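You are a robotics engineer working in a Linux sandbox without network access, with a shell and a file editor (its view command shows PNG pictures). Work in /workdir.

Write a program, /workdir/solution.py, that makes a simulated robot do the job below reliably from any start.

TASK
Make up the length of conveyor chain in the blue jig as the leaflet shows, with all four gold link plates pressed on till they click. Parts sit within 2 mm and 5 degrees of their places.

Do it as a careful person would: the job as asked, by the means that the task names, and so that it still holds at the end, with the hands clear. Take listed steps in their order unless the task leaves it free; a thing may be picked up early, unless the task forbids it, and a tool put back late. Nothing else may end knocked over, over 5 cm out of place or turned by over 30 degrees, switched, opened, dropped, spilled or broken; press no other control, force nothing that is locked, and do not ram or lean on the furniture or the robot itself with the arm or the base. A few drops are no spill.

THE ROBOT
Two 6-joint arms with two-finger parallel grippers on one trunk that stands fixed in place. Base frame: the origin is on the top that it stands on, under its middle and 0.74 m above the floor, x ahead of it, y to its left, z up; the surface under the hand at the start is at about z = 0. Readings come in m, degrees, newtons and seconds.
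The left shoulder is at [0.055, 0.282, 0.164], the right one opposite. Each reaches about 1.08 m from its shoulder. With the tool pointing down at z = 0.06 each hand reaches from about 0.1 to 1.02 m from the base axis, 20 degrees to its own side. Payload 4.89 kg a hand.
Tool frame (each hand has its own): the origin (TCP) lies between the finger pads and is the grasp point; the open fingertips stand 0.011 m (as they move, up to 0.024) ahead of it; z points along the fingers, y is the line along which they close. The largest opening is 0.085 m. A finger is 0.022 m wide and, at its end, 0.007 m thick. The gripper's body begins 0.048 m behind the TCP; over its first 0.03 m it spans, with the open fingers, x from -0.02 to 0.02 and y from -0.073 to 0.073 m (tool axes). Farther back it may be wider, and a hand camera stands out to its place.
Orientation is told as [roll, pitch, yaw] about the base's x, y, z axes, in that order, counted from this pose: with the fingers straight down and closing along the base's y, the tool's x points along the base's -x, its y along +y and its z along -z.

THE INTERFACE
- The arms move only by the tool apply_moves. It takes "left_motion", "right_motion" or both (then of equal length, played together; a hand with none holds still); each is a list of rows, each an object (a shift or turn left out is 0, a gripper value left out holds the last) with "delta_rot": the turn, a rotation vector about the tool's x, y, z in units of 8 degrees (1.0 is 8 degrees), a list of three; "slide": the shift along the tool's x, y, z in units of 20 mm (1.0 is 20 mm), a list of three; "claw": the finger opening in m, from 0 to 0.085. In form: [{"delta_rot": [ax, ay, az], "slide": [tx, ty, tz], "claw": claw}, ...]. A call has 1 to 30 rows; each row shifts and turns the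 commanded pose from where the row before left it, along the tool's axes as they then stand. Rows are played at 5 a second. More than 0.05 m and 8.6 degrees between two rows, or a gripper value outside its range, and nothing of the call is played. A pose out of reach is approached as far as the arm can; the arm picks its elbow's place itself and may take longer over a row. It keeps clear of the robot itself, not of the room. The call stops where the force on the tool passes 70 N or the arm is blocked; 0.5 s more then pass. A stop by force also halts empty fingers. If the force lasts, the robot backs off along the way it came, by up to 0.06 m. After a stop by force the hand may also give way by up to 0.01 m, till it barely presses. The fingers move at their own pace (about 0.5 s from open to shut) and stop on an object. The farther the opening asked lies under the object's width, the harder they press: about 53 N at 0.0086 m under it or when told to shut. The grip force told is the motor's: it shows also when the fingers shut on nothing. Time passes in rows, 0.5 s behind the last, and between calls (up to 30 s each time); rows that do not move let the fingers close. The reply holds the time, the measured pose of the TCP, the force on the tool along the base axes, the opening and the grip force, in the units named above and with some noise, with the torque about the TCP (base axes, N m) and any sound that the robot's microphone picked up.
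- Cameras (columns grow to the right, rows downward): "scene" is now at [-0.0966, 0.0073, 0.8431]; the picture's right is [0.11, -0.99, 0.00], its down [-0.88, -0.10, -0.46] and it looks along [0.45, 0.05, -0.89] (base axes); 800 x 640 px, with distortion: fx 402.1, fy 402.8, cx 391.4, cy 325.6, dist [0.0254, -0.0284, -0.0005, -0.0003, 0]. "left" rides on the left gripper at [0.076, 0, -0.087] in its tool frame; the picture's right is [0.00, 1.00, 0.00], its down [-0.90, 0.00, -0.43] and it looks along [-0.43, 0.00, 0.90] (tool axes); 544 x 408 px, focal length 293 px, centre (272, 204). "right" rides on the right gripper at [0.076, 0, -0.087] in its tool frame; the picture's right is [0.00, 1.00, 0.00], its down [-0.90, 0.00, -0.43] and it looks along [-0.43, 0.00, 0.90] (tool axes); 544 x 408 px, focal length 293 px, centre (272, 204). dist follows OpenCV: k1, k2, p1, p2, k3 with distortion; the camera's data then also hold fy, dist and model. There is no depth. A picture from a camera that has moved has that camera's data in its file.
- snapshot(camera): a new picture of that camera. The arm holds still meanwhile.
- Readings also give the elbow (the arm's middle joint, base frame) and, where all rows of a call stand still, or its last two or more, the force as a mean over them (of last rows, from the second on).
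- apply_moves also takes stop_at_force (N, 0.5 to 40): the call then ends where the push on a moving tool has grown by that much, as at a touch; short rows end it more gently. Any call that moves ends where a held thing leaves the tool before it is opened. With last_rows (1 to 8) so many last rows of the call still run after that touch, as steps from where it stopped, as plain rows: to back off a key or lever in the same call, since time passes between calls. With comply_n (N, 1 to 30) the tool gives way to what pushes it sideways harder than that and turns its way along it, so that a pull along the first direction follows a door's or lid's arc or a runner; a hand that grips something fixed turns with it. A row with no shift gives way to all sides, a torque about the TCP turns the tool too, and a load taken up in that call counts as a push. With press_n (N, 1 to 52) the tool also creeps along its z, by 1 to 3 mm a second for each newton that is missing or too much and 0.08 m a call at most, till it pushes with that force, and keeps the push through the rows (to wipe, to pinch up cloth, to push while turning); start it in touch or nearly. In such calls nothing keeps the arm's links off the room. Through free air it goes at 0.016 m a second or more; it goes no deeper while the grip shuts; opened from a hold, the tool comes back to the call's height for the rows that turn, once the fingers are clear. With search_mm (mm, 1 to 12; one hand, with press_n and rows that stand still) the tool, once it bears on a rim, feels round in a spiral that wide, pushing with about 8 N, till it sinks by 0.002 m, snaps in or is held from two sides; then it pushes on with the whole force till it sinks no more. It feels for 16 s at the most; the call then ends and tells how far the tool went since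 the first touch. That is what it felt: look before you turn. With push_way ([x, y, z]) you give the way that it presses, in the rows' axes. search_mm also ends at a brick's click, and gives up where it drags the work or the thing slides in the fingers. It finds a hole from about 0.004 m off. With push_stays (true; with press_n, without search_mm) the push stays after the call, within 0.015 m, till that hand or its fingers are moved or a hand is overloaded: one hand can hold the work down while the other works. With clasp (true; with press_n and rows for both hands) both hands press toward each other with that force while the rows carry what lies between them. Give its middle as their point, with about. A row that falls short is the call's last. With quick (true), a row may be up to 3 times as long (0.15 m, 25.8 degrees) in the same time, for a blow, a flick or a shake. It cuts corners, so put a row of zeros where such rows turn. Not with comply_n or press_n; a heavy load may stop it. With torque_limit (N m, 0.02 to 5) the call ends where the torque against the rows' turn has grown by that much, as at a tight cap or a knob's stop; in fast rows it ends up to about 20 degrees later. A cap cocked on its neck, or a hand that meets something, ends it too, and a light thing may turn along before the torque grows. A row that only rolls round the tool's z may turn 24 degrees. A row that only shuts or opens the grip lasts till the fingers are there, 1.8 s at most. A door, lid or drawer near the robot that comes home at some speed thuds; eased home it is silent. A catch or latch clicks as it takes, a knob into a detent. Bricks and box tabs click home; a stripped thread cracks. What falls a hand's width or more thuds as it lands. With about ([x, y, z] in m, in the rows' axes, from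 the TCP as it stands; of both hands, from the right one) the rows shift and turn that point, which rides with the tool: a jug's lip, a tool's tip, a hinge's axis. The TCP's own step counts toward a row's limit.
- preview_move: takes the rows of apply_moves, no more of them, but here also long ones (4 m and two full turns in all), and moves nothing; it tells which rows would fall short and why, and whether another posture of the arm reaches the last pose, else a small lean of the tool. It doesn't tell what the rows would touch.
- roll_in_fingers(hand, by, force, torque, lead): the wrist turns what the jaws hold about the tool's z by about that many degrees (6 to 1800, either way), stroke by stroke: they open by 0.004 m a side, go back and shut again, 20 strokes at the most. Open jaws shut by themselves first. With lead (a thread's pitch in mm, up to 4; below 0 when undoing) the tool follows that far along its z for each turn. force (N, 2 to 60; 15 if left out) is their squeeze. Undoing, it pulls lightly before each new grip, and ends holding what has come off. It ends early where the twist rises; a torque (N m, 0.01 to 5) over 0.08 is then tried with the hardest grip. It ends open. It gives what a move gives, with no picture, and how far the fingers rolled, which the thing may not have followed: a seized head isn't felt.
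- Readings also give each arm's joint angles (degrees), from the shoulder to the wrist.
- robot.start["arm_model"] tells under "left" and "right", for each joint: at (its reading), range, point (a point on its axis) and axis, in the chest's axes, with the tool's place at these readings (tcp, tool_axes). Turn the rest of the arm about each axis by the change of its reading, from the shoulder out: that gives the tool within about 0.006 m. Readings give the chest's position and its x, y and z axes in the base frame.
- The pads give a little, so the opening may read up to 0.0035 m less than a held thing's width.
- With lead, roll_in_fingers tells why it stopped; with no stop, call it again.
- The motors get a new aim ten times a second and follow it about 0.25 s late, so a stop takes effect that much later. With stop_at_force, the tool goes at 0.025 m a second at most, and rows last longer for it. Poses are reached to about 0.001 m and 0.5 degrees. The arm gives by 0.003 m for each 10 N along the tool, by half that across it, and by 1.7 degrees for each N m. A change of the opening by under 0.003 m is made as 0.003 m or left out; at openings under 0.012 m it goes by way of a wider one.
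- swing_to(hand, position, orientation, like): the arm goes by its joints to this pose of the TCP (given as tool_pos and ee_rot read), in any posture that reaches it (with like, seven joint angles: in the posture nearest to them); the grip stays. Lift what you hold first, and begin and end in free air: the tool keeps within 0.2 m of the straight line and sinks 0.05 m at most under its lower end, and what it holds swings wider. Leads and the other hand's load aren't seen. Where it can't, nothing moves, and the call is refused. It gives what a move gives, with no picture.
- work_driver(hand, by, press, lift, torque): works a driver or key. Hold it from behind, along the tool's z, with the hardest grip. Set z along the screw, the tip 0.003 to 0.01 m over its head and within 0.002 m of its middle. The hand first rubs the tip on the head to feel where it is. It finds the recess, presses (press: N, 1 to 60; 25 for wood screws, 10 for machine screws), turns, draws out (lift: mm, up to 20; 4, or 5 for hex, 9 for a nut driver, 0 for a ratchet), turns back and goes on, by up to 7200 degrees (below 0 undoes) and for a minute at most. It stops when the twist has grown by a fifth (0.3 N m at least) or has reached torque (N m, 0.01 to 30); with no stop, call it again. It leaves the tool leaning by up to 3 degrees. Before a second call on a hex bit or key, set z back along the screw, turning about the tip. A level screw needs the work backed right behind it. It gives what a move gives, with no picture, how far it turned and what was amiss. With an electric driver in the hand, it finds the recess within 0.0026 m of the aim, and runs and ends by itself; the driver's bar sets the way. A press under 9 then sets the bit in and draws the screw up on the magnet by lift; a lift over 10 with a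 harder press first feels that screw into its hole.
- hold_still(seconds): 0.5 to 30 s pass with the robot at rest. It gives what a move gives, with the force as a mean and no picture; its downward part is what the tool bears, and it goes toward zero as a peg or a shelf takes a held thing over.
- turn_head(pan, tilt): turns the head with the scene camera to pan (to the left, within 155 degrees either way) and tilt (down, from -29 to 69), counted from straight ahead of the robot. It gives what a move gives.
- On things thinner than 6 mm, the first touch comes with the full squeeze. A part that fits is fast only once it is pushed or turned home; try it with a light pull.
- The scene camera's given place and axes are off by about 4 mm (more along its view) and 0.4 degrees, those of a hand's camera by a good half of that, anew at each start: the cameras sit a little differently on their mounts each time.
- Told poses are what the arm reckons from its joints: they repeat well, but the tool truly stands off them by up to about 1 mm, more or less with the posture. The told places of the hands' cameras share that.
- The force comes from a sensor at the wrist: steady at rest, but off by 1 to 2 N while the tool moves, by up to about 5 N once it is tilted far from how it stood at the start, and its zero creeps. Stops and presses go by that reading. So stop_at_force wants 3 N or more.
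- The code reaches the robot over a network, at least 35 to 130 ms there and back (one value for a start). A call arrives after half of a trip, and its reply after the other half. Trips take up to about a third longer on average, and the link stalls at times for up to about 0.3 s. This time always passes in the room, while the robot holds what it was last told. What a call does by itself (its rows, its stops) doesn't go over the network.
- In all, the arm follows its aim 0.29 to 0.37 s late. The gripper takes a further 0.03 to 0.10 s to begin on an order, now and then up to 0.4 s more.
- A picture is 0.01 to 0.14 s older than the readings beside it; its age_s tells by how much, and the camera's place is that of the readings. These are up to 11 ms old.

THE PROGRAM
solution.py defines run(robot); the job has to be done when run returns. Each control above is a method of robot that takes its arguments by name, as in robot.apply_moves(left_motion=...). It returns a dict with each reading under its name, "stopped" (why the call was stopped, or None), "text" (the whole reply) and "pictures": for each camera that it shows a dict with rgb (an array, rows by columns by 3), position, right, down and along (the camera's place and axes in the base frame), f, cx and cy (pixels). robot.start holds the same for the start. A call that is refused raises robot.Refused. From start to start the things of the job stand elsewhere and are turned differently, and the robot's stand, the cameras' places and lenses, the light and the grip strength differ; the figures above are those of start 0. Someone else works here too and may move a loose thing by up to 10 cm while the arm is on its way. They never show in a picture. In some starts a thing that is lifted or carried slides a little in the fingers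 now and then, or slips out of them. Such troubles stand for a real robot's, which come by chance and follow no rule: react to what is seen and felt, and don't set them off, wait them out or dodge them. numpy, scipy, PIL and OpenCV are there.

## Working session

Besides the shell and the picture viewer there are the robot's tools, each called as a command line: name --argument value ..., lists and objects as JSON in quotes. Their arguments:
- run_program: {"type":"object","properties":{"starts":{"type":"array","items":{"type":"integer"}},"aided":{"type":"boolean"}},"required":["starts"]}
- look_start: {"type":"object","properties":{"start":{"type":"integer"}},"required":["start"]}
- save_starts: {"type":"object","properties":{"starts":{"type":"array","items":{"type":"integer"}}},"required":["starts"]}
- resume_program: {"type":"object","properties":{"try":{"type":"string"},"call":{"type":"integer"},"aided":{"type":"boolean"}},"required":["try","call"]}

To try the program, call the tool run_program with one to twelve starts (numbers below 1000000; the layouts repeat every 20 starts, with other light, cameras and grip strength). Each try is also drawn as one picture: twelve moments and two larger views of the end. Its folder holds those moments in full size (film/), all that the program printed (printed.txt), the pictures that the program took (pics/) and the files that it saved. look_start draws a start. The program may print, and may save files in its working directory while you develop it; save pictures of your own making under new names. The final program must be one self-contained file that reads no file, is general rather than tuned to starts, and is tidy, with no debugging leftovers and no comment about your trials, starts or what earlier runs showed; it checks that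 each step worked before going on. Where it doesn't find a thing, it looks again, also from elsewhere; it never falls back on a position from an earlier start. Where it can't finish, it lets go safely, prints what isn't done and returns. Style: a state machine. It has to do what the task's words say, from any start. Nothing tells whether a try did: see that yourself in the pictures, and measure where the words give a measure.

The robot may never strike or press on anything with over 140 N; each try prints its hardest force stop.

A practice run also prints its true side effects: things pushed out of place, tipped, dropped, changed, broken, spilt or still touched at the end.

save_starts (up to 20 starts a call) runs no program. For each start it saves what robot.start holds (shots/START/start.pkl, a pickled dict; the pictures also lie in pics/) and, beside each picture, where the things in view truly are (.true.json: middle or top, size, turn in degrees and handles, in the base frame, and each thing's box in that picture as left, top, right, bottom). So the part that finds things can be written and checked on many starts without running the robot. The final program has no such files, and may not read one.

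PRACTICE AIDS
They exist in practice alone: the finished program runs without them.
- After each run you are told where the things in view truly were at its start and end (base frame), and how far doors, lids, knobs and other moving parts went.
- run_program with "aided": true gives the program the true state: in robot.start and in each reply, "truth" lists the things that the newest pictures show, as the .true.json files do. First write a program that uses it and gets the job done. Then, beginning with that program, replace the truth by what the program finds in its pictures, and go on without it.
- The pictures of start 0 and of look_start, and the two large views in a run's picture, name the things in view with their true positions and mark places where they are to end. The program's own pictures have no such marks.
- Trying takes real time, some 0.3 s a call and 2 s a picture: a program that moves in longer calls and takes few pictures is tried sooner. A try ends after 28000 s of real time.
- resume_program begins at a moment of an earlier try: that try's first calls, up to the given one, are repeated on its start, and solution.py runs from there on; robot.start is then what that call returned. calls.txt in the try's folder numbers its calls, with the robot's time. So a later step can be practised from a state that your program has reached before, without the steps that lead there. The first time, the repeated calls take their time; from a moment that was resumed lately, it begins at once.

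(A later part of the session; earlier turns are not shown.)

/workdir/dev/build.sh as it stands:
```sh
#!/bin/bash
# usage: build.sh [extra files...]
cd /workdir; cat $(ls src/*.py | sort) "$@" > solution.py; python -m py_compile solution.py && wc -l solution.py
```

```bash
cd /workdir; cat src/45_cell.py src/50_grips.py src/60_measure.py
```

```text
ARM_MARGIN = 0.010
ABOVE_PARTS = 0.06
LEEWAY = np.array([(1, 1), (1, -1), (-1, -1), (-1, 1)]) * 2.5 * MM


class Cell:
    """Both arms and what stands round them; plans and makes the moves through free air."""
    PARKING = (150, 165, 110)

    def __init__(self, robot):
        self.arms = [Arm(robot, "right"), Arm(robot, "left")]
        self.solids = []

    def other(self, arm):
        return self.arms[1 - self.arms.index(arm)]

    def gap_to_solids(self, spheres):
        return min((((spheres[:, :3] @ planes[:, :3].T - planes[:, 3]).max(1) - spheres[:, 3]).min()
                    for planes in self.solids), default=np.inf)

    def clearance(self, arm, pose, other_body):
        """The least gap between the arm at this pose and anything else; below zero won't do."""
        body = arm.body(pose)
        if body is None or abs(arm.roll(pose)) > ROLL_LIMIT:
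            return -1.0
        return min(gap_between(body, MAST), gap_between(body, other_body) - ARM_MARGIN,
                   gap_between(body[-len(GRIPPER):], body[:SHOULDER_BEADS]), self.gap_to_solids(body))

    def room_for(self, arm, poses):
        """The clearance at these poses and the parking pan of the other arm that gives it."""
        other, best = self.other(arm), (-1.0, None)
        for pan in sorted(self.PARKING, key=lambda pan: pan != other.pan):
            other_body = other.body(other.parked(pan))
            gap = min(min(self.clearance(arm, pose, other_body) for pose in poses), AMPLE)
            if gap > best[0] + 0.002:
                best = gap, pan
            if gap == AMPLE:
                break
        return best

    def crowding(self, arm, poses):
        """A cost that grows as the room at these poses runs out; infinite where there is none."""
        gap = self.room_for(arm, poses)[0]
        return np.inf if gap < 0 else 5 * (1 - gap / AMPLE) ** 3

    def effort(self, arm, poses):
        """A cost for going to these poses, which favours room, the arm in use and a small turn."""
        turn = abs(arm.roll(poses[0]) - arm.roll(arm.aim))
        return self.crowding(arm, poses) + 0.6 * (arm.pan is not None) + turn / 600 + (arm.roll(poses[0]) / 250) ** 4

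    def spheres(self):
        """The whole robot as it stands, a little enlarged."""
        return np.vstack([MAST] + [arm.body(arm.pose, check=False) for arm in self.arms]) + (0, 0, 0, 0.01)

    def routes(self, arm, goal):
        """Courses to the goal: those that keep clear, shortest first, then the one that comes nearest to it."""
        other = self.other(arm)
        other_body = other.body(other.aim, check=False)
        (heading0, out0, z0), (heading1, out1, z1) = arm.polar(arm.aim)[:3], arm.polar(goal)[:3]
        levels = sorted({max(z, min(z0, z1)) for z in (0, 0.2, 0.33)} | {max(z0, z1)})
        plans = [[]] + [[(heading0, out0, max(z, z0)), (heading1, out1, max(z, z1))] for z in levels]
        for z in levels:
            for out in (0.28, 0.36, 0.46):
                plans.append([((heading0 + heading1) / 2, out, z)])
                plans.append([(heading0, out, max(z, z0)), (heading1, out, max(z, z1))])
            plans += [[(heading0, out1, z)], [(heading1, out0, z)]]
            plans += [[tuple(arm.polar(tool_pose((0.3, y, z)))[:3])] for y in (-0.15, 0.0, 0.15)]
        ends = min(max(self.clearance(arm, arm.aim, other_body), 0), self.clearance(arm, goal, other_body))
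        low = min(arm.lowest(arm.aim), arm.lowest(goal), ABOVE_PARTS) - 0.004
        wanted, best = min(AMPLE, 0.8 * ends), (-0.01, None)
        for poses in sorted((arm.course(arm.aim, goal, plan) for plan in plans), key=len):
            if min(map(arm.lowest, poses)) > low:
                gap = min(self.clearance(arm, pose, other_body) for pose in poses)
                if gap >= wanted:
                    yield poses
                elif gap > best[0]:
                    best = gap, poses
        if best[1] is not None:
            yield best[1]

    def follow(self, arm, goal, then=(), **options):
        """Take the first route that the robot agrees to, with leeway for `then`; False where there is none."""
        sways = [shifted(pose, *sway) for last in then for pose in (goal, last) for sway in LEEWAY]
        for poses in islice(self.routes(arm, goal), 4):
            if arm.can_follow([*poses[::-len(poses) // 20][::-1], *sways]):
                arm.pan = None
                arm.go(*poses, **options)
                return True
        return False

    def park(self, arm, pan=PARKING[0]):
        if arm.pan != pan:
            if not self.follow(arm, arm.parked(pan), within=0.008):
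                arm.pan = None
                arm.go(shifted(arm.aim, dz=0.04), within=0.008)
                raise Setback(f"there is no free way for the {arm.hand} arm")
            arm.pan = pan

    def park_both(self):
        for arm in sorted(self.arms, key=lambda arm: arm.pan is not None):
            self.park(arm)

    def travel(self, arm, goal, then=(), **options):
        """Bring the hand to the goal, with the other arm parked so as to leave room for `then` too.
        Returns False, with this arm unmoved, where there is no room."""
        gap, pan = self.room_for(arm, [goal, *then])
        if gap < 0:
            return False
        self.park(self.other(arm), pan)
        return self.follow(arm, goal, then, **options)

# ---------------------------------------------------------------------------------- grips and seats

HOVER = 0.085
CARRY = 0.064


@dataclass(eq=False)
class Grip:
    """A way to hold a part: the tool's pose in the part's frame, and the width between the pads."""
    hold: np.ndarray
    width: float
    cost: float

    def finger_points(self, part, play):
        """Points that fill the room which the fingers need to close on the part from `play` wider."""
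        ends = [(x, y, 0) for x in np.linspace(-0.011, 0.011, 6) for y in np.linspace(0.001, 0.007 + play / 2, 4)]
        flanks = [(x, y, -back) for x in (-0.011, 0, 0.011) for y in (0.002, 0.008, 0.013 + play / 2)
                  for back in (0.008, 0.016, 0.024, 0.032)]
        finger = np.array(ends + flanks) + (0, self.width / 2, fingertip_reach(self.width))
        return carry(part @ self.hold, np.vstack([finger, finger * (1, -1, 1)]))

    def lowest_knuckle(self, part):
        """How low the gripper comes, not counting its fingers."""
        body = GRIPPER[:-len(FINGERS)]
        return (carry(part @ self.hold, body[:, :3])[:, 2] - body[:, 3]).min()

    def admits(self, shape):
        """Whether the rest of the part keeps out of the way of the pads and of the knuckles behind them."""
        x, y, z = carry(inverse(self.hold), shape.sharp[:, :3]).T
        back = fingertip_reach(self.width) - z
        on_pads = (np.abs(x) < 0.011) & (back > 0) & (np.abs(y) > self.width / 2 + 0.0015)
        return not (on_pads | (np.abs(x) < 0.022) & (back > 0.042)).any()

    def repeats(self, part, grasp):
        """Whether the fingertips would come to much the same places as at that pose of the tool."""
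        own, tip = part @ self.hold, (0, 0, fingertip_reach(self.width))
        return near(carry(own, tip), carry(grasp, tip), 0.009) and abs(own[:3, 1] @ grasp[:3, 1]) > 0.94


def grips(turn, width, point, depth, leans=(0,), cost=0.0, corner=False):
    """Grips (all mm) that close across the part or, with turn 90, along it. The part's `point` lies
    `depth` behind the fingertips' middle, or behind their lower corner, and the tool leans about
    the closing line."""
    back = frame((0, 0, depth * MM - fingertip_reach(width * MM)))
    return [Grip(frame(np.multiply(point, MM), (0, lean, turn)) @ tool_pose((-0.011 * corner * np.sign(lean), 0, 0), flip) @ back,
                 width * MM, cost + abs(lean) / 30) for lean in leans for flip in (0, 180)]


LEANS = (-20, 20, -35, 35)
BY_THE_PINS = grips(90, 41.3, (0, 0, 30), 10) + grips(90, 41.3, (0, 0, 30), 10, LEANS, 2)
PLACING_GRIPS = {"carrier link": BY_THE_PINS, "pin link": BY_THE_PINS,
                 "roller link": grips(0, 23, (0, 0, 26), 23.5) + grips(0, 23, (0, 0, 26), 8, (0, *LEANS), 2),
                 "link plate": grips(0, 23, (0, 0, 2), 1.7)}
PRESSING_HOLD = frame((0, 0, PLATE_THICK + fingertip_reach(0.012))) @ FINGERS_DOWN

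ALL_ROUND, FROM_THE_PINS, FROM_ABOVE = range(-180, 180, 8), range(-112, 113, 8), range(-63, 64, 9)
UPRIGHT_OR_ASLANT = [lean for lean in FROM_ABOVE if not 0 < abs(lean) < 27]
TURNING_PIN_LINKS = [*grips(90, 41.3, (0, 0, 20), 5, FROM_THE_PINS), *grips(90, 41.3, (0, 0, 20), -1, FROM_THE_PINS),
                     *grips(90, 56.75, (0, 0, 2), 4, ALL_ROUND),
                     *(grip for x in (-15.875, 15.875) for grip in grips(0, 9.5, (x, 0, 26), 6, FROM_THE_PINS))]
BY_THE_FACES = [replace(grip, hold=frame((0, 0, ROLLER_HEIGHT / 2), (90, 0, 0)) @ grip.hold)
                for grip in grips(0, ROLLER_HEIGHT / MM, (0, 0, 0), 3, ALL_ROUND)]
TURNING_GRIPS = {
    "carrier link": TURNING_PIN_LINKS, "pin link": TURNING_PIN_LINKS,
    "roller link": [*(grip for z in (2.25, 26.3) for grip in grips(90, 56.75, (0, 0, z), 4, ALL_ROUND)),
                    *(grip for x in (-15.875, 0, 15.875) for grip in grips(0, 25, (x, 0, 26), 6, FROM_ABOVE)), *BY_THE_FACES],
    "link plate": [*(grip for turn, width in ((90, 56.75), (70, 54.8), (110, 54.8)) for grip in grips(turn, width, (0, 0, 0.3), 0)),
                   *grips(90, 56.75, (0, 0, 2), 4, range(-88, 89, 8)),
                   *(grip for x in (-15.875, 0, 15.875) for grip in grips(0, 25, (x, 0, 0.3), 0, UPRIGHT_OR_ASLANT, corner=True))]}


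def resting(kind, up):
    """The pose in which a part rests on a level top when this direction of its own points up."""
    pose = np.eye(4)
    pose[:3, :3] = Rotation.align_vectors([UP], [up])[0].as_matrix()
    points = carry(pose, TUMBLED_SHAPES[kind].sharp[:, :3])
    return shifted(pose, *-(points.min(0) + points.max(0))[:2] / 2, -points[:, 2].min())


ON_ITS_SIDE = (0, 0.977, -0.215)
TUMBLES = {"carrier link": [ON_ITS_SIDE, (0.974, -0.073, -0.215), (-0.974, -0.073, -0.215), (0, -0.55, -0.835), (0, 0, -1)],
           "pin link": [ON_ITS_SIDE, (0, 0, -1)], "roller link": [(0, 1, 0)], "link plate": []}


@dataclass(eq=False)
class Seat:
    """Where one part belongs in the jig; `trodden` lists the poses in which that part has been found."""
    kind: str
    number: int
    pitches: int
    z: float
    filled: bool = False
    setbacks: int = 0
    trodden: list = field(default_factory=list)

    def __str__(self):
        return f"{self.kind} {self.number}"

    def pose(self, jig):
        return jig @ frame((self.pitches * PITCH, 0, self.z))

    def poses(self, jig):
        """The seat's pose either way round, except for a carrier link, whose fork has one way."""
        return [self.pose(jig)] + [self.pose(jig) @ HALF_TURN] * (self.kind != "carrier link")

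    def holds(self, part, jig):
        """Whether a part at this pose is in the seat; a link plate may still wait to be pressed on."""
        limits = (1.8, 1.8, 6, 10, 10, 4) if self.kind == "link plate" else (1.8, 1.8, 1.8, 4, 4, 4)
        return any((np.abs(untwist(inverse(pose) @ part)) < limits).all() for pose in self.poses(jig))


def seats_in_order():
    layers = (("carrier link", (-3, 1), JIG_TOP), ("pin link", (-1, 3), JIG_TOP),
              ("roller link", (-4, -2, 0, 2, 4), JIG_TOP + PLATE_THICK),
              ("link plate", (-3, -1, 1, 3), JIG_TOP + PLATE_THICK + ROLLER_HEIGHT))
    return [Seat(kind, number, pitches, z) for kind, places, z in layers for number, pitches in enumerate(places, 1)]

# ---------------------------------------------------------------------------------- measuring

CLEAR, SURE, FAIR, FAINT = 0.72, 0.62, 0.52, 0.42


def best_of(fits):
    return max(fits, key=lambda fit: fit.score, default=Fit(np.eye(4), 0.0, 0))


def jolts(steps, sizes):
    """Small changes of pose: each of the six steps (mm and degrees) by itself, at these sizes either way."""
    return [twist(sign * size * step) for step in np.diag(steps) if step.any() for size in sizes for sign in (-1, 1)]


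def shaken(fit, refit, shakes):
    """Shake a fit out of a false match, for as long as fitting anew from close by improves it."""
    while True:
        better = best_of([fit, *(refit(fit.pose @ shake) for shake in shakes)])
        if better.score < fit.score + 0.02:
            return better
        fit = better


def find_jig(table):
    return best_of(table.view.fit(JIG, guess, (10, 10, 0.5, 0.2, 0.2, 3)) for guess in table.jig_guesses())


def sight_jig(view, guess):
    """The jig's pose in one close view, for a camera whose mount is known only roughly."""
    def refit(pose):
        return view.fit(JIG, pose, (5, 5, 5, 2, 2, 2))

    starts = [guess @ twist((0, 0, dz, 0, 0, turn)) for dz in (0, -3, 3) for turn in (0, -1, 1)]
    fit = best_of(refit(pose) for start in starts for pose in sweep([view], JIG, [start], 0.02, 1))
    return shaken(fit, refit, jolts((2, 0, 0, 0, 0, 0), (1, 2, 3)) + jolts((0, 2, 3, 1.5, 1, 1), (1,)))


def agree(sightings, mount, jig):
    """The camera's mount and the jig's pose that suit all sightings (view, fit) best, and the pixels
    by which these still differ."""
    level = frame((*jig[:2, 3], 0), (0, 0, yaw_of(jig)))
    points = [view.outline(JIG, fit.pose)[0] for view, fit in sightings]
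    pixels = [view.project(carry(fit.pose, own)) for (view, fit), own in zip(sightings, points)]

    def misfit(step):
        misses = [0.15 * step / (3, 3, 3, 0.4, 0.4, 0.4, 50, 50, 1, 0.2, 0.2, 10)]
        for (view, _), own, seen in zip(sightings, points, pixels):
            view.pose = view.tool @ mount @ twist(step[:6])
            misses.append((view.project(carry(level @ twist(step[6:]), own)) - seen).ravel() / len(own) ** 0.5)
        return np.concatenate(misses)

    step = least_squares(misfit, np.zeros(12), diff_step=1e-4, x_scale=1.0).x
    return mount @ twist(step[:6]), level @ twist(step[6:]), np.linalg.norm(misfit(step)) / len(sightings) ** 0.5


def calibrate(cell, arm, jig):
    """Look at the jig from all round, and solve for its pose and for where the camera truly sits."""
    stations = [jig @ frame((along, 0, HOVER), (0, lean, 90 + turn)) @ FINGERS_DOWN
                for along, turn, lean in ((0, 0, 0), (0, 0, -30), (0.1, 90, 0), (-0.1, -90, 0), (0, 180, 0))]
    sightings = []
    for station in sorted(stations, key=lambda pose: -arm.inward * arm.roll(pose)):
        if cell.travel(arm, station, claw=0.085):
            view = arm.look()
            sightings.append((view, sight_jig(view, jig)))
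    for _ in range(3):
        least = max(SURE, best_of(fit for _, fit in sightings).score - 0.11)
        clear = [(view, fit) for view, fit in sightings if fit.score > least]
        if len(clear) < 3:
            raise Setback(f"the {arm.hand} camera did not get a clear sight of the jig")
        mount, jig, discord = agree(clear, arm.mount, jig)
        print("calib", arm.hand, untwist(inverse(arm.mount) @ mount), jig[:3, 3] / MM, f"{yaw_of(jig):.2f} {discord:.2f}", np.array([fit.score for _, fit in sightings]))  # DBG
        for view, _ in sightings:
            view.pose = view.tool @ mount
        sightings = [(view, view.fit(JIG, jig, (2, 2, 2, 1, 1, 1))) for view, _ in sightings]
    for view, fit in sightings:  # DBG
        dbg("jig", view, JIG, fit, jig)  # DBG
    if discord > 1:
        raise Setback(f"the {arm.hand} camera's sights of the jig do not agree")
    arm.mount, arm.jig = mount, jig


LYING_FLAT = (3, 3, 0.5, 0.2, 0.2, 6)
LYING_ANYHOW = (8, 8, 8, 15, 15, 15)


def shape_of(kind, pose):
    return (SHAPES if tilt_of(pose) < 20 else TUMBLED_SHAPES)[kind]


def facing(kind, pose, way=UP):
    """Of the poses in which a part looks the same, the one with its top most nearly this way."""
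    if kind in THICKNESS and pose[:3, 2] @ way < 0:
        pose = pose @ frame((0, 0, THICKNESS[kind]), (180, 0, 0))
    return pose @ HALF_TURN if kind != "carrier link" and pose[2, 1] < -0.1 else pose


def weighed(view, kind, fit, floor):
    """The fit, marked down as far as the part would be out of sight. It is void where it would be
    sunk in the table, a carrier link without its fork, or an upright roller link that is seen through."""
    shape, eye = shape_of(kind, fit.pose), carry(inverse(fit.pose), view.eye)
    exposed = fit.count / max(np.sum(~shape.hides(shape.edges(eye)[0], eye)), 1)
    sunk = carry(fit.pose, TUMBLED_SHAPES[kind].sharp[:, :3])[:, 2].min() < floor - 0.004
    forkless = kind == "carrier link" and view.judge(shape_of("pin link", fit.pose), fit.pose).score > fit.score + 0.17
    hollow = kind == "roller link" and tilt_of(fit.pose) < 8 and view.sees_through(shape, fit.pose)
    return Fit(fit.pose, 0.0 if sunk or forkless or hollow else fit.score * min(exposed / 0.7, 1.0), fit.count)


def find_flat(view, kind, lead, floor):
    """The best fit of a part that stands upright on the table, or of a link plate on its rest."""
    turns = range(0, 360 if kind == "carrier link" else 180, 6)
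    levels = (REST_TOP, 0) if kind == "link plate" else (0,)
    guesses = [frame((*lead.spot, floor + level), (0, 0, turn)) for level in levels for turn in turns]
    return best_of(weighed(view, kind, view.fit(SHAPES[kind], guess, LYING_FLAT), floor)
                   for guess in sweep([view], SHAPES[kind], guesses, lead.radius, 6))


def borne_out(views, kind, guess, floor):
    """Fit one pose to all views; the view that likes it least gives the score."""
    guess = facing(kind, guess)
    pose = views[0].fit(shape_of(kind, guess), guess, LYING_ANYHOW, reaches=(6, 4, 3, 2, 1.5), also=views[1:]).pose
    fits = (view.fit(shape_of(kind, pose), pose, (0.3, 0.3, 0.1, 0.1, 0.1, 0.1), reaches=(1.5,)) for view in views)
    worst = min((weighed(view, kind, fit, floor) for view, fit in zip(views, fits)), key=lambda fit: fit.score)
    off_colour = any(view.off_colour(SHAPES[kind], pose) for view in views)
    return Fit(facing(kind, pose), 0.0 if off_colour else worst.score, worst.count)


def tumbled_guesses(views, kind, lead, floor, levels):
    """Batches of poses in which a part may lie: first at rest on the table, then at rest on the jig
    or the plate rest, then in any attitude with its lowest point near one of the levels."""
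    def likely(some_views, ups, level, step, keep):
        guesses = [frame((*lead.spot, floor + level), (0, 0, turn)) @ rest
                   for rest in [resting(kind, up) for up in ups] for turn in range(0, 360, step)]
        return sweep(some_views, TUMBLED_SHAPES[kind], guesses, lead.radius, keep, 2 * MM)

    for level, up in product((0, REST_TOP), [UP, *TUMBLES[kind]]):
        yield likely(views, [up], level, 5, 8)
    rolls = range(0, {"carrier link": 331, "pin link": 181}.get(kind, 91), 30)
    ups = [frame(rpy=(roll, pitch, 0))[2, :3] for roll in rolls for pitch in (0, -24, 24, -55, 55)]
    for level, some_views in product(levels, (views, views[:1], views[1:])):
        yield likely(some_views, ups, level, 12, 16)


def find_anyhow(views, kind, lead, floor, levels, hunches, taken):
    """The best fit of a part that lies near the lead in any way at all, but not in a seat that is `taken`."""
    def refit(pose):
        fit = borne_out(views, kind, pose, floor)
        return replace(fit, score=0.0) if any(near(fit.pose[:3, 3], seat[:3, 3], 0.003) for seat in taken) else fit

    best, tried = best_of([]), []
    for guesses in chain(([hunch] for hunch in hunches), tumbled_guesses(views, kind, lead, floor, levels)):
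        fit = best_of(map(refit, guesses))
        if fit.score > 0.38 and not any(alike(fit.pose, pose, 0.002, 4) for pose in tried):
            tried.append(fit.pose)
            fit = shaken(fit, refit, jolts((5, 5, 5, 8, 8, 8), (1, 2)))
        best = best_of([best, fit])
        if best.score > CLEAR:
            break
    return best


def find_in_hand(view, kind, grip, held):
    """How a part sits in the fingers; it may have slid or swung between the pads."""
    pads = view.tool @ frame((0, 0, fingertip_reach(grip.width) - 0.008))
    shape, slack = SHAPES[kind], (2, 0.5, 2, 0.5, 4, 2)
    fit = view.fit(shape, view.tool @ held, slack, pads)
    if fit.score < 0.7:
        slides = [pads @ twist((dx, 0, dz, 0, swing, 0)) @ inverse(pads) @ view.tool @ held
                  for dx, dz, swing in product((-6, -3, 0, 3, 6), (-3, 0, 3, 6, 9), (-16, -8, 0, 8, 16))]
        rough = sorted((view.fit(shape, guess, slack, pads, (4,)) for guess in slides), key=lambda fit: -fit.score)
        fit = best_of([fit] + [view.fit(shape, guess.pose, slack, pads) for guess in rough[:6]])
    return fit
```

```bash
cd /workdir; cat src/65_plans.py; cat dev/dbg.py; cat dev/st.py
```

```text
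# ---------------------------------------------------------------------------------- planning a pick

SWING_HEIGHT = 0.14
PLACING_PLAY, TURNING_PLAY = 0.008, 0.011
LINK_MARGIN = 0.045
DETOUR = 20
UNHINDERED = 0.2
DRAG = 0.03


@dataclass(eq=False)
class Plan:
    """Which arm takes a part by which grip; `landing` is where it is set down, if not in the jig.
    With `drag`, it is only drawn that far under the shut fingertips."""
    cost: float
    arm: Arm
    grip: Grip
    landing: np.ndarray = None
    drag: np.ndarray = None

    @property
    def opening(self):
        """The opening that lets the fingers pass the part."""
        return self.grip.width + (PLACING_PLAY if self.landing is None else TURNING_PLAY)


def way_up(grasp):
    """The steepest way that keeps a part midway between the fingers, per unit of height."""
    way = UP - grasp[2, 1] * grasp[:3, 1]
    return way / max(way[2], 0.3)


def over(arm, grasp):
    """The pose from which a part is looked at for the last time and the fingers go down."""
    rise = max(0.06 if tilt_of(grasp) < 160 else 0.035, HOVER - grasp[2, 3], ABOVE_PARTS - arm.lowest(grasp))
    return shifted(grasp, *rise * way_up(grasp))


def headroom(arm, pose, clutter):
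    """The gap that the arm, but for its fingers, keeps from the table and from what lies on it."""
    body = arm.body(pose, check=False)[SHOULDER_BEADS:-len(FINGERS)]
    body[:len(FINGERS) - len(GRIPPER), 3] += LINK_MARGIN
    return min((body[:, 2] - body[:, 3]).min(), gap_between(body, clutter))


def landings(cell, arm, start, hold, rest, spots, clutter):
    """The poses on the free spots in which a held part can be set down, nearest first."""
    poses = [frame((*spot, arm.jig[2, 3]), (0, 0, turn)) @ rest for spot in spots for turn in range(0, 360, 45)]
    for pose in sorted(poses, key=lambda pose: np.linalg.norm(untwist(inverse(start) @ pose @ hold) * (1, 1, 1, 3, 3, 3))):
        tool = pose @ hold
        if headroom(arm, tool, clutter) > 0.004 and cell.crowding(arm, [tool, at_height(tool, SWING_HEIGHT)]) < UNHINDERED:
            yield pose


@dataclass(eq=False)
class Planner:
    """The ways to take one part as it lies, leaving out the grasps that have failed before."""
    cell: Cell
    table: TableMap
    assembly: Group
    jig: np.ndarray
    seat: Seat
    part: np.ndarray
    wrong_way_up: bool
    fumbles: list

    def __post_init__(self):
        self.kind, self.up = self.seat.kind, self.part[2, :3]
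        self.clutter = self.table.clutter(self.part[:2, 3])
        self.prospects = {}

    def plans(self):
        """Straight to the seat, or else a step toward that, or else just out into the open."""
        steady = max([UP, *TUMBLES[self.kind]], key=lambda up: up @ self.up)
        detours = [(2 * DETOUR, resting(self.kind, steady)), (3 * DETOUR, resting(self.kind, self.up))]
        return chain(self.placing(), islice(self.turning(self.steps() + detours), 16), islice(self.dragging(), 4))

    def steps(self):
        """The rests (cost, pose) that are a step forward: upright or, where one swing won't do for that,
        on its side. A link plate that lies flat the wrong way up is swung past the upright, to tip over."""
        if self.wrong_way_up:
            flat = self.part[2, 3] < 0.004 and tilt_of(self.part) < 5
            return [((140 - tilt) / 6, resting(self.kind, frame(rpy=(0, tilt, turn))[:3, 2]))
                    for tilt in range(106, 137, 5) for turn in range(0, 360, 90) if flat]
        sides = [side for side in TUMBLES[self.kind][:1] if side @ self.up < 0.8]
        return [(0, resting(self.kind, UP))] + [(DETOUR, resting(self.kind, side)) for side in sides]

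    def leads_on(self, landing):
        """Whether this landing is a new one, from which a step forward is easily made."""
        if any(alike(landing, pose, 0.06, 30) for pose in self.seat.trodden):
            return False
        key = landing.tobytes()
        if key not in self.prospects:
            after = replace(self, part=landing, fumbles=[])
            self.prospects[key] = any(after.turning(after.steps(), [(0, UNHINDERED)]))
        return self.prospects[key]

    def usable(self, grip, play):
        """Whether the fingers get past the table, the jig and what is in it."""
        if any(grip.repeats(self.part, grasp) for grasp in self.fumbles):
            return False
        points = carry(inverse(self.jig), grip.finger_points(self.part, play))
        return (points[:, 2] - np.maximum(self.assembly.heights(points), 0)).min() > -0.0015

    def placing(self):
        """Ways to take an upright part straight to its seat."""
        plans = []
        for grip, arm in product(PLACING_GRIPS[self.kind], self.cell.arms):
            grasp = self.part @ grip.hold
            if tilt_of(self.part) < 35 and not self.wrong_way_up and self.usable(grip, PLACING_PLAY):
                cost = grip.cost + self.cell.effort(arm, [over(arm, grasp), grasp, shifted(grasp, dz=CARRY)])
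                cost += min(self.cell.crowding(arm, [pose @ grip.hold]) for pose in self.seat.poses(arm.jig))
                plans.append(Plan(cost + 3 * (headroom(arm, grasp, self.clutter) < 0.002), arm, grip))
        return sorted((plan for plan in plans if plan.cost < np.inf), key=lambda plan: plan.cost)

    def swings(self, rests):
        """The grips that suit both the part as it lies and one of the rests, as (cost, grip, rest)."""
        part, floor = self.part, self.jig[2, 3]
        for grip in TURNING_GRIPS[self.kind]:
            if (grip.lowest_knuckle(part) > floor + 0.004 and tilt_of(part @ grip.hold) > 110
                    and grip.admits(TUMBLED_SHAPES[self.kind]) and self.usable(grip, TURNING_PLAY)):
                pinch = max(floor + 0.002 - grip.finger_points(part, TURNING_PLAY)[:, 2].min(), 0)
                for cost, rest in rests:
                    lean = 180 - min(tilt_of(part @ grip.hold), tilt_of(rest @ grip.hold))
                    drop = max(-grip.finger_points(rest, TURNING_PLAY)[:, 2].min(), 0)
                    if lean < 78 and grip.lowest_knuckle(rest) > 0.004 and drop < (0.012 if self.kind == "link plate" else 0.002):
                        yield cost + lean / 20 + 0.5 * (grip.width > 0.05) + 200 * (drop + pinch), grip, rest

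    def turning(self, rests, crowdings=((0, 2), (2, np.inf))):
        """Ways to take the part and set it down in the open in one of the rests: the hand leans one
        way to take it and the other way to set it down."""
        swings, spots = sorted(self.swings(rests), key=lambda swing: swing[0]), self.table.free_spots
        for (least, most), (cost, grip, rest), arm in product(crowdings, swings, self.cell.arms):
            grasp = self.part @ grip.hold
            if headroom(arm, grasp, self.clutter) > 0.004 and least <= self.cell.crowding(arm, [over(arm, grasp), grasp]) < most:
                for landing in landings(self.cell, arm, grasp, grip.hold, rest, spots, self.clutter):
                    if cost < DETOUR or self.leads_on(landing):
                        yield Plan(cost, arm, grip, landing)
                        break

    def dragging(self):
        """Ways to draw a part away from the chain or the jig, where it lies too tight for any grip."""
        points = carry(inverse(self.jig) @ self.part, TUMBLED_SHAPES[self.kind].sharp[:, :3])
        x, y, _ = (points.min(0) + points.max(0)) / 2
        away = np.array([x - np.clip(x, -0.16, 0.16), y])
        if not 0.016 < np.linalg.norm(away) < 0.11:
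            return
        top = self.jig @ frame((x, y, points[:, 2].max()), (0, 0, np.degrees(np.arctan2(*away[::-1]))))
        for lean, outward, turn, arm in product((0, 20, 35), (0, 0.005), (90, 270, 0, 180), self.cell.arms):
            touch = top @ frame((outward, 0, 0), (0, lean, 0)) @ tool_pose((0, 0, fingertip_reach(0)), turn)
            grip, drag = Grip(inverse(self.part) @ touch, 0, 0), DRAG * top[:3, 0]
            if self.usable(grip, 0.004) and self.cell.crowding(arm, [over(arm, touch), touch, shifted(touch, *drag)]) < 2:
                yield Plan(4 * DETOUR, arm, grip, drag=drag)


np.set_printoptions(precision=2, suppress=True, linewidth=200)
DBG_N = [0]


def dbg(tag, view, shape, fit, ref=None):
    DBG_N[0] += 1
    print(f"  #{DBG_N[0]} {tag} score {fit.score:.2f} n {fit.count} at", fit.pose[:3, 3] / MM, f"yaw {yaw_of(fit.pose):.1f} tilt {tilt_of(fit.pose):.1f}",
          "" if ref is None else untwist(inverse(ref) @ fit.pose))
    im = view.image[..., ::-1]
    im = cv2.resize(np.clip(im * 130 / np.percentile(im, 70), 0, 255).astype(np.uint8), None, fx=2, fy=2, interpolation=cv2.INTER_CUBIC)
    P, T = view.outline(shape, fit.pose)
    c = view.size / 2
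    if len(P):
        px, n, o, s = view.edges_near(fit.pose, P, T, 1.5)
        c = (px.min(0) + px.max(0)) / 2
        for u, a, b in zip(px, o, s):
            cv2.circle(im, tuple(np.round((u + .5) * 2 - .5).astype(int)), 1, (0, 255, 0) if abs(a) < .75 and b > 1.2 * view.faint else (0, 0, 255), -1)
    if isinstance(shape, Shape) and shape is not JIG and fit.score > 0.5:
        x, y = ((np.clip(c, 100, view.size - 100) - 100) * 2).astype(int)
        im = im[y:y + 400, x:x + 400]
    else:
        im = cv2.resize(im, (533, 400), interpolation=cv2.INTER_AREA)
    im = np.ascontiguousarray(im[::-1, ::-1])
    cv2.putText(im, f"{DBG_N[0]} {tag} {fit.score:.2f}", (5, 18), 0, 0.6, (0, 255, 255), 2)
    cv2.imwrite(f"d{DBG_N[0]:03d}_{tag}.jpg", im)


def dump(job, views, hunches, by_the_jig, fit):
    import pickle
    truth = job.robot.snapshot(camera=job.arm.hand).get("truth") if "truth" in job.robot.start else None
    pickle.dump(dict(views=[(dict(v.picture), v.pose, v.tool) for v in views], jig=job.arm.jig, kind=job.seat.kind, hunches=hunches,
                     filled=[s.filled for s in job.seats], lead=(job.lead.spot, job.lead.radius), by=by_the_jig, truth=truth,
                     fit=(fit.pose, fit.score), let_go=job.let_go_at), open(f"s{DBG_N[0] + 1:03d}.pkl", "wb"))
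    if truth:
        mid = carry(fit.pose, np.mean([f(TUMBLED_SHAPES[job.seat.kind].sharp[:, :3], 0) for f in (np.min, np.max)], 0))
        print("  truth", [(t["centre"], t["yaw"], t["tilt"]) for t in truth if t["name"] == job.seat.kind and near(t["centre"][:2], job.lead.spot, job.lead.radius + .03)], "fit mid", mid / MM)
import sys,re,glob,numpy as np
for run in sys.argv[1:]:
  for d in sorted(glob.glob(f'/workdir/runs/{run}*')):
    L=open(d+'/log.txt').read()
    num=lambda s:[float(x) for x in re.findall(r'-?\d+\.?\d*',s)]
    sc={t:[float(x) for x in re.findall(rf' {t} score (\S+)',L)] for t in('locate','approach','held','seat','placed')}
    pl=np.abs([num(x) for x in re.findall(r' placed .*(\[.*\])\n',L)] or [[0]*6]).max(0)
    so=np.abs([num(x) for x in re.findall(r'seat off (.*)',L)] or [[0]*6]).max(0)
    dn=np.abs([num(x) for x in re.findall(r'down (\[.*?\])',L)] or [[0]*3]).max(0)
    print(d.split('/')[-1],' '.join(f'{t[:3]} {min(v or [0]):.2f}' for t,v in sc.items()),'placed',pl[[0,1,2,5]],'seat',so[:3],'down',dn,'search',L.count('  search'),'snap',L.count("['snap']")-L.count("pressed ['snap']"),'press',[round(num(x)[8]) for x in re.findall(r'pressed \[.*?\] (.*)',L)])
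```

```bash
cd /workdir; cat src/70_job.py
```

```text
# ---------------------------------------------------------------------------------- the job

SETBACKS_PER_PART = 14
TRIES_PER_GRIP = 3
PRESS_LIMIT = 50
WIDE_OPEN = 0.085
FULL_SQUEEZE = 0.02
WIDE_SEARCH = 0.08
SCAN_SPOTS = ((0.25, -0.35), (0.5, -0.3), (0.3, 0.0), (0.5, 0.3), (0.25, 0.35))


class Job:
    """The state machine: each state is a method that returns the next state, or None at the end.
    A state that meets trouble raises a Setback, which leads to `recover`."""

    def __init__(self, robot):
        self.robot = robot
        self.cell = Cell(robot)
        self.seats = seats_in_order()
        self.seat = self.seats[0]
        self.arm = self.cell.arms[0]
        self.jig = self.table = self.table_before = None
        self.scanned = self.wrong_way_up = False
        self.leads, self.hunches, self.last_seen, self.misses, self.eyes, self.fumbles = [], [], [], [], [], []
        self.lead = self.sight = self.part = self.plan = self.held = self.goal = self.let_go_at = self.came_from = None
        self.tries = 0

    def run(self):
        state = self.rise
        while state:
            if state.__name__ in ("locate", "survey"):  # DBG
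                print(f"[{self.arm.reply['time']}] {state.__name__} {self.seat}")  # DBG
            try:
                state = state()
            except (Setback, self.robot.Refused) as trouble:
                self.note(trouble)
                beyond = self.seat.setbacks - SETBACKS_PER_PART
                state = self.recover if beyond < 3 else self.let_go if beyond == 3 else None
        missing = [str(seat) for seat in self.seats if not seat.filled]
        print("Not done: " + ", ".join(missing) if missing else "The chain is made up, with all four plates clicked on.")

    # helpers

    @property
    def floor(self):
        """The table's height as the arm in use reckons it."""
        return self.arm.jig[2, 3]

    @property
    def spent(self):
        return self.seat.setbacks >= SETBACKS_PER_PART

    @property
    def assembly(self):
        """The jig with the parts that are in it."""
        return Group([(JIG, np.eye(4))] + [(SHAPES[seat.kind], seat.pose(np.eye(4))) for seat in self.seats if seat.filled])

    def holding(self):
        return self.held is not None and self.arm.squeeze > 10 and self.arm.opening > 0.004

    def by_the_jig(self, spot, reach):
        return (np.abs(carry(inverse(self.jig), (*spot, 0))[:2]) < np.add((0.16, 0.03), reach)).all()

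    def hidden(self, spot, eye):
        """The share of the ground round the spot that the jig and the chain hide from this eye."""
        if self.jig is None or not self.by_the_jig(spot, 0.06):
            return 0
        ground = [(*spot + offset, 0.018) for offset in product((-0.015, 0, 0.015), repeat=2)]
        return self.assembly.hides(carry(inverse(self.jig), ground), carry(inverse(self.jig), eye)).mean()

    def note(self, trouble):
        print(f"{self.seat}: {trouble}")
        self.seat.setbacks += 1

    def miss(self, why, weight=0.5):
        """A setback that counts against the lead in hand."""
        self.misses.append((self.lead.spot, weight))
        return Setback(why)

    def hover(self, spot, height, arms):
        """Bring one of these hands over the spot, by preference to a side that it has not looked from
        and from which the chain is not in the way."""
        options = []
        for arm, turn, lean in product(arms, range(-135, 136, 45), (0, -15, 15, -30, 30)):
            pose = tool_pose((*spot, 0.015), arm.heading(spot) + turn, lean) @ frame((-0.025, 0, 0.015 - height))
            eye = (pose @ arm.mount)[:3, 3]
            stale = sum(near(eye, former, 0.09) for former in self.eyes)
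            options.append((abs(lean) / 30 + 2 * stale + 8 * self.hidden(spot, eye) + self.cell.effort(arm, [pose]), arm, pose))
        for _, self.arm, pose in sorted(options, key=lambda option: option[0])[:12]:
            if self.cell.travel(self.arm, pose, claw=WIDE_OPEN):
                return True
        return False

    def look_at_lead(self, arms):
        if not self.hover(self.lead.spot, 0.11, arms):
            raise self.miss("no hand has room to look there")
        view = self.arm.look([(self.assembly, self.arm.jig)])
        self.eyes.append(view.eye)
        return view

    def go_over_seat(self, hold):
        """Bring the hand over the seat, whichever way round has room, for this pose of it on the part."""
        arm, seat = self.arm, self.seat
        for self.goal in sorted(seat.poses(arm.jig), key=lambda pose: self.cell.effort(arm, [pose @ hold])):
            if self.cell.travel(arm, shifted(self.goal @ hold, dz=CARRY - seat.z), [self.goal @ hold]):
                return
        raise Setback("the hand has no room over the jig")

    def jig_in(self, view, part):
        """The jig's pose as this view shows it round the seat, with the part in front of it."""
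        jig, around = self.arm.jig, frame(self.seat.pose(self.arm.jig)[:3, 3])
        view.screens.append((SHAPES[self.seat.kind], part))
        fit = view.fit(self.assembly, jig, (1.5, 1.5, 0.7, 0.3, 0.3, 0.3), around, (3, 2, 1.5, 1.5))
        dbg("seat", view, self.assembly, fit)  # DBG
        print("  seat off", untwist(inverse(self.goal) @ fit.pose @ inverse(jig) @ self.goal))  # DBG
        view.screens.pop()
        return fit.pose if fit.score > FAIR else jig

    def clear_off(self):
        self.arm.go(at_height(self.arm.aim, max(self.arm.aim[2, 3], HOVER + 0.012)), pace=0.02)

    # getting ready

    def rise(self):
        for self.arm in self.cell.arms:
            self.arm.go(at_height(self.arm.aim, max(self.arm.aim[2, 3], 0.34)), within=0.008)
        return self.survey

    def survey(self):
        """See with the scene camera where things lie; a part that was let go is looked for first."""
        self.robot.turn_head(pan=0, tilt=66)
        self.cell.park_both()
        self.table = TableMap(View(self.robot.snapshot(camera="scene")["pictures"]["scene"]), self.cell.spheres())
        self.cell.solids, self.scanned = self.table.solids(), False
        if self.jig is None:
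            fit = find_jig(self.table)
            if fit.score < SURE:
                return self.scan
            self.jig = fit.pose
        self.leads, self.hunches = self.table.leads(self.jig), list(self.last_seen)
        if self.let_go_at is not None:
            self.hunches += [Lead(spot, self.seat.kind, np.linalg.norm(spot - self.let_go_at) * 9 - 2.5, 0.045)
                             for spot in self.table.newcomers(self.table_before, self.assembly, self.jig)]
            self.hunches.append(Lead(self.let_go_at, self.seat.kind, -1.5, WIDE_SEARCH))
        print([(l.kind[:3], *np.round(l.spot * 1000).astype(int).tolist(), l.doubt) for l in self.leads + self.hunches])  # DBG
        return self.calibrate

    def scan(self):
        """Look over the table with the hand cameras, for what the scene camera has not shown."""
        self.scanned = True
        tables = [TableMap(self.arm.look(), self.cell.spheres())
                  for spot in SCAN_SPOTS if self.hover(np.array(spot), 0.33, self.cell.arms)]
        if self.jig is None:
            fit = best_of(find_jig(table) for table in tables)
            if fit.score < FAIR:
                raise Setback("the jig is not to be seen")
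            self.jig = fit.pose
            return self.survey
        self.hunches += [Lead(lead.spot, lead.kind, lead.doubt + 1) for table in tables for lead in table.leads(self.jig)
                         if self.cell.gap_to_solids(np.array([(*lead.spot, 0.02, 0.04)])) > 0]
        self.hunches += [Lead(carry(self.jig, (x, 0.014, 0))[:2], self.seat.kind, 1.5, WIDE_SEARCH) for x in (-0.13, 0, 0.13)]
        print([(l.kind[:3], *np.round(l.spot * 1000).astype(int).tolist(), l.doubt) for l in self.leads + self.hunches])  # DBG
        return self.choose

    def calibrate(self):
        for self.arm in self.cell.arms[::-1]:
            if self.arm.jig is None:
                calibrate(self.cell, self.arm, self.jig)
        return self.choose

    # finding a part and taking it

    def choose(self):
        self.seat = next((seat for seat in self.seats if not seat.filled), self.seats[-1])
        if self.seat.filled:
            return self.finish
        kind, home = self.seat.kind, self.seat.pose(self.jig)[:2, 3]

        def doubt(lead):
            missed = sum(weight for spot, weight in self.misses if near(spot, lead.spot, 0.03))
            return lead.doubt + (lead.kind != kind) + missed + np.linalg.norm(lead.spot - home)

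        leads = [lead for lead in self.leads + self.hunches if SHAPES[lead.kind].colour == SHAPES[kind].colour]
        self.lead = min(leads, key=doubt, default=None)
        if not self.scanned and (self.lead is None or doubt(self.lead) > 2):
            return self.scan
        if self.lead is None:
            raise Setback("no such part is to be seen")
        return self.locate

    def locate(self):
        self.sight = self.look_at_lead(self.cell.arms)
        fit = find_flat(self.sight, self.seat.kind, self.lead, self.floor)
        dbg("locate", self.sight, SHAPES[self.seat.kind], fit)  # DBG
        self.part = fit.pose
        return self.approach if fit.score > CLEAR and not self.by_the_jig(self.part[:2, 3], 0.035) else self.search

    def search(self):
        """Look from a second side, for a part that may have tumbled or come to rest on something.
        Where top and bottom look alike, it is taken to have toppled away from where it came from."""
        arm, kind, lead = self.arm, self.seat.kind, self.lead
        views = [self.sight, self.look_at_lead([arm])]
        seats = [seat for seat in self.seats if seat.kind == kind and not seat.filled]
        hunches = [seat.pose(arm.jig) for seat in seats if near(seat.pose(arm.jig)[:2, 3], lead.spot, lead.radius)] + [self.part]
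        levels = (0, 0.016, 0.032, 0.046) if self.by_the_jig(lead.spot, lead.radius) else (0, 0.016)
        taken = [seat.pose(arm.jig) for seat in self.seats if seat.filled]
        fit = find_anyhow(views, kind, lead, self.floor, levels, hunches, taken)
        dump(self, views, hunches, len(levels) > 2, fit)  # DBG
        for view in views:  # DBG
            dbg("search", view, shape_of(kind, fit.pose), fit)  # DBG
        if fit.score < FAIR:
            raise self.miss("it does not lie where it seemed to", 1)
        away = 0 * UP if self.came_from is None else unit((carry(fit.pose, 0.014 * UP) - self.came_from) * (1, 1, 0))
        self.part = facing(kind, fit.pose, UP + 0.7 * away)
        for seat in seats:
            if seat.holds(self.part, arm.jig) and not self.wrong_way_up:
                self.seat = seat
                return self.return_to_seat
        return self.approach

    def approach(self):
        kind, spot = self.seat.kind, self.part[:2, 3]
        self.leads = [lead for lead in self.leads if lead is not self.lead and not near(lead.spot, spot, 0.025)]
        self.lead = Lead(spot, kind)
        self.last_seen = [self.lead]
        self.seat.trodden.append(self.part)
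        planner = Planner(self.cell, self.table, self.assembly, self.arm.jig, self.seat, self.part, self.wrong_way_up, self.fumbles)
        for self.plan in planner.plans():
            self.arm, grasp = self.plan.arm, self.part @ self.plan.grip.hold
            if self.cell.travel(self.arm, over(self.arm, grasp), [grasp], claw=WIDE_OPEN):
                break
        else:
            self.fumbles = []
            raise self.miss("no hand has room to take it")
        self.fumbles.append(grasp)
        print(f"  grip {self.plan.cost:.1f}", self.arm.hand, round(self.plan.grip.width, 4), round(180 - tilt_of(grasp)), None if self.plan.landing is None else (self.plan.landing[:3, 3], round(tilt_of(self.plan.landing)), round(180 - tilt_of(self.plan.landing @ self.plan.grip.hold))))  # DBG
        view, shape = self.arm.look([(self.assembly, self.arm.jig)]), shape_of(kind, self.part)
        slack = LYING_FLAT if tilt_of(self.part) < 1.5 else (3, 3, 0.5, 0.7, 0.7, 3)
        fit = best_of(view.fit(shape, guess, slack) for guess in [self.part, *sweep([view], shape, [self.part], 0.006, 2)])
        dbg("approach", view, shape, fit, self.part)  # DBG
        if fit.score < FAIR:
            raise self.miss("it is no longer where it was")
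        self.part = fit.pose
        return self.pick if self.plan.drag is None else self.drag

    def drag(self):
        arm, touch = self.arm, self.part @ self.plan.grip.hold
        arm.grip(0)
        if arm.lower(touch, [0.008]) or not arm.lower(touch, [-0.015], pace=0.002):
            raise self.miss("the fingertips did not come down on it")
        print("  touched", untwist(inverse(touch) @ arm.pose), arm.force)  # DBG
        arm.drag(self.plan.drag)
        print("  dragged", untwist(inverse(touch) @ arm.pose), arm.force)  # DBG
        self.clear_off()
        self.lead, self.eyes = Lead(self.lead.spot + self.plan.drag[:2] / 2, self.seat.kind, radius=0.045), []
        self.note("drawn aside, to be taken from there")
        return self.finish if self.spent else self.locate

    def pick(self):
        arm, grip, kind = self.arm, self.plan.grip, self.seat.kind
        grasp = self.part @ grip.hold
        start, way = arm.aim[2, 3] - grasp[2, 3], way_up(grasp)
        arm.grip(self.plan.opening)
        if arm.lower(grasp, (start - 0.008, start - 0.016, 0.004), way=way):
            raise self.miss("the fingers met something on the way down")
        last, pace = (-0.002 * (grip.width < 0.03), 0.001) if kind == "link plate" else (0, 0.002)
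        for _ in range(2):
            arm.lower(grasp, [last], pace, touch=4, way=way)
            if arm.pose[2, 3] < grasp[2, 3] + 0.003:
                break
        else:
            raise self.miss("the fingers stopped short of it")
        arm.grip(max(grip.width - FULL_SQUEEZE, 0))
        print("  gripped", arm.opening, arm.squeeze, untwist(inverse(grasp) @ arm.pose))  # DBG
        if abs(arm.opening + 0.001 - grip.width) > 0.004:
            raise self.miss("the fingers did not get hold of it")
        self.held, self.let_go_at, self.tries = inverse(grip.hold), None, 0
        self.table_before, self.came_from = self.table, self.part[:3, 3]
        self.hunches, self.last_seen, self.eyes, self.fumbles = [], [], [], []
        lowest = carry(self.part, TUMBLED_SHAPES[kind].sharp[:, :3])[:, 2].min()
        lift = max(CARRY - lowest, 0.02, 0 if self.plan.landing is None else SWING_HEIGHT - grasp[2, 3])
        arm.go(shifted(arm.aim, dz=lift), pace=0.02)
        return self.bring if self.plan.landing is None else self.set_down

    def set_down(self):
        arm, landing = self.arm, self.plan.landing
        tool = landing @ inverse(self.held)
        if not self.cell.travel(arm, at_height(tool, SWING_HEIGHT), [tool]):
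            raise Setback("there is no room to set it down")
        arm.go(shifted(tool, dz=0.045))
        if not arm.lower(tool, [0.012]):
            arm.lower(tool, [-0.012], pace=0.002, touch=4)
        print("  landed", untwist(inverse(tool) @ arm.pose), arm.force)  # DBG
        self.held, self.let_go_at, self.came_from = None, landing[:2, 3], carry(landing, -0.1 * UP)
        self.wrong_way_up &= tilt_of(landing) < 90
        arm.grip(self.plan.opening)
        arm.go(at_height(arm.aim, 0.12), pace=0.02)
        self.lead = Lead(landing[:2, 3], self.seat.kind)
        self.note("set down, to be taken anew")
        return self.finish if self.spent else self.locate

    # putting it in its seat

    def bring(self):
        self.go_over_seat(inverse(self.held))
        return self.align

    def align(self):
        """Measure the part in the fingers and the jig under it in one picture."""
        view = self.arm.look()
        fit = find_in_hand(view, self.seat.kind, self.plan.grip, self.held)
        dbg("held", view, SHAPES[self.seat.kind], fit, view.tool @ self.held)  # DBG
        if fit.score < FAINT:
            raise Setback("it is not to be made out in the fingers")
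        self.held = inverse(view.tool) @ fit.pose
        self.goal = self.jig_in(view, fit.pose) @ inverse(self.arm.jig) @ self.goal
        return self.insert

    def insert(self):
        arm, seat = self.arm, self.seat
        home, arm.clicked = self.goal @ inverse(self.held), False
        pocket = seat.z == JIG_TOP
        mouth, near_enough = (0.007, 0.002) if pocket else (JIG_TOP + PIN_HEIGHT - seat.z, 0.003)
        arm.go(shifted(home, dz=CARRY - seat.z))
        if arm.lower(home, (mouth + 0.009, mouth + 0.006, mouth + 0.003)):
            raise Setback("it met something on the way down")
        off = untwist(inverse(self.goal) @ arm.pose @ self.held)  # DBG
        arm.sink(home[2, 3] - 0.002, touch=10)
        print("  mouth", off[[0, 1, 3, 4, 5]], "down", untwist(inverse(self.goal) @ arm.pose @ self.held)[:3], arm.force)  # DBG
        if arm.pose[2, 3] - home[2, 3] > near_enough and not arm.clicked:
            arm.search()
            arm.sink(home[2, 3] - 0.003, touch=6)
            print("  search", untwist(inverse(self.goal) @ arm.pose @ self.held), arm.force)  # DBG
        seat.filled = seat.kind == "link plate" and arm.clicked
        if not seat.filled and (arm.pose[2, 3] - home[2, 3] > near_enough or not self.holding()):
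            raise Setback("it did not go in")
        self.held, self.let_go_at = None, self.goal[:2, 3]
        arm.grip(self.plan.opening)
        if seat.kind == "link plate" and not seat.filled:
            arm.go(shifted(arm.aim, dz=0.014))
            return self.press
        self.clear_off()
        return self.tick_off if seat.filled else self.check

    def return_to_seat(self):
        self.go_over_seat(PRESSING_HOLD)
        self.arm.clicked = False
        return self.press if self.seat.kind == "link plate" else self.check

    def check(self):
        """See that the part is home. Black edges show only faintly in the jig, so a roller link
        also has to hide what lies under it."""
        arm, seat, shape = self.arm, self.seat, SHAPES[self.seat.kind]
        arm.grip(WIDE_OPEN)
        view = arm.look()
        jig = self.jig_in(view, self.goal)
        view.screens.append((self.assembly, jig))
        fit = view.fit(shape, seat.pose(jig), (1, 1, 1, 1, 1, 2))
        dbg("placed", view, SHAPES[seat.kind], fit, seat.pose(jig))  # DBG
        there = fit.score > FAINT and not view.sees_through(shape, fit.pose) if shape.colour == "black" else fit.score > SURE
        if not there or not seat.holds(fit.pose, jig):
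            raise self.miss("it does not sit right")
        return self.tick_off

    def press(self):
        """Push the plate home with the fingertips, which pass on either side of the pins. A plate clicks
        on only one way up, and its faces look alike: one that stays silent is to be turned over."""
        arm, seat = self.arm, self.seat
        top = max((self.goal @ PRESSING_HOLD @ turn for turn in (np.eye(4), HALF_TURN)),
                  key=lambda pose: pose[:3, 0] @ arm.aim[:3, 0])
        arm.go(at_height(top, arm.aim[2, 3]), claw=0.012)
        arm.lower(top, (0.009, 0.006, -0.004), pace=0.002)
        print("  touched", untwist(inverse(top) @ arm.pose), arm.force)  # DBG
        while not arm.clicked and arm.force[2] < PRESS_LIMIT and top[2, 3] - arm.aim[2, 3] < 0.028:
            if arm.move(shifted(arm.aim, dz=-0.003 if arm.force[2] < 35 else -0.002), pace=0.002):
                break
        print("  pressed", [int(arm.clicked)], untwist(inverse(top) @ arm.pose), arm.force, arm.opening, (arm.pose[2, 3] - arm.aim[2, 3]) / MM)  # DBG
        seat.filled, self.wrong_way_up = arm.clicked, not arm.clicked
        arm.move(shifted(top, dz=0.003))
        arm.grip(0.018)
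        self.clear_off()
        if seat.filled:
            return self.tick_off
        self.note("it has not clicked")
        self.part = self.goal
        return self.finish if self.spent else self.approach

    def tick_off(self):
        self.seat.filled, self.let_go_at = True, None
        self.hunches, self.last_seen, self.misses, self.eyes = [], [], [], []
        return self.choose

    # troubles and endings

    def recover(self):
        """Get the hand into free air, then carry on from wherever things stand."""
        arm = self.arm
        arm.play([{}])
        if self.holding():
            arm.go(shifted(arm.aim, dz=max(CARRY - (arm.aim @ self.held)[2, 3], 0)), pace=0.01)
            self.tries += 1
            return self.bring if self.plan.landing is None and self.tries < TRIES_PER_GRIP and not self.spent else self.put_aside
        if self.held is not None:
            self.held, self.let_go_at = None, arm.pose[:2, 3]
            print("LOST at", arm.pose[:3, 3] / MM, arm.reply["time"])  # DBG
        if arm.aim[2, 3] < HOVER + 0.01:
            arm.grip(min(arm.opening + 0.008 * (arm.squeeze > 10), WIDE_OPEN))
            self.clear_off()
        if self.seat.filled:
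            self.let_go_at = None
        return self.finish if self.spent else self.survey

    def put_aside(self):
        """Choose a free spot for the part in the fingers; each further try takes another."""
        arm, here = self.arm, self.lead.spot
        rest = resting(self.seat.kind, UP if self.plan.landing is None else self.plan.landing[2, :3])
        spots = [spot for spot in self.table.free_spots if self.plan.landing is None or not near(spot, self.plan.landing[:2, 3], 0.05)]
        self.plan.landing = next(landings(self.cell, arm, arm.aim, inverse(self.held), rest, spots, self.table.clutter(here)),
                                 frame((*here, self.floor)) @ rest)
        return self.set_down

    def let_go(self):
        """The last resort: put whatever is held down on what lies under it, and draw back."""
        if self.holding():
            self.arm.move(at_height(self.arm.aim, 0.0), pace=0.005, stop_at_force=4)
            self.held = None
            self.arm.grip(self.plan.opening)
        self.clear_off()
        return None

    def finish(self):
        self.cell.park_both()
        return None


def run(robot):
    import contextlib  # DBG
    with open("log.txt", "w") as log, contextlib.redirect_stdout(log):  # DBG
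        Job(robot).run()  # DBG
    print("".join(l[:100].rstrip() + "\n" for l in open("log.txt") if not l.startswith(("  ", "[", "calib")))[-600:]); return  # DBG
    Job(robot).run()
```

```bash
cd /workdir; dev/build.sh dev/dbg.py
```

```text
1939 solution.py
```

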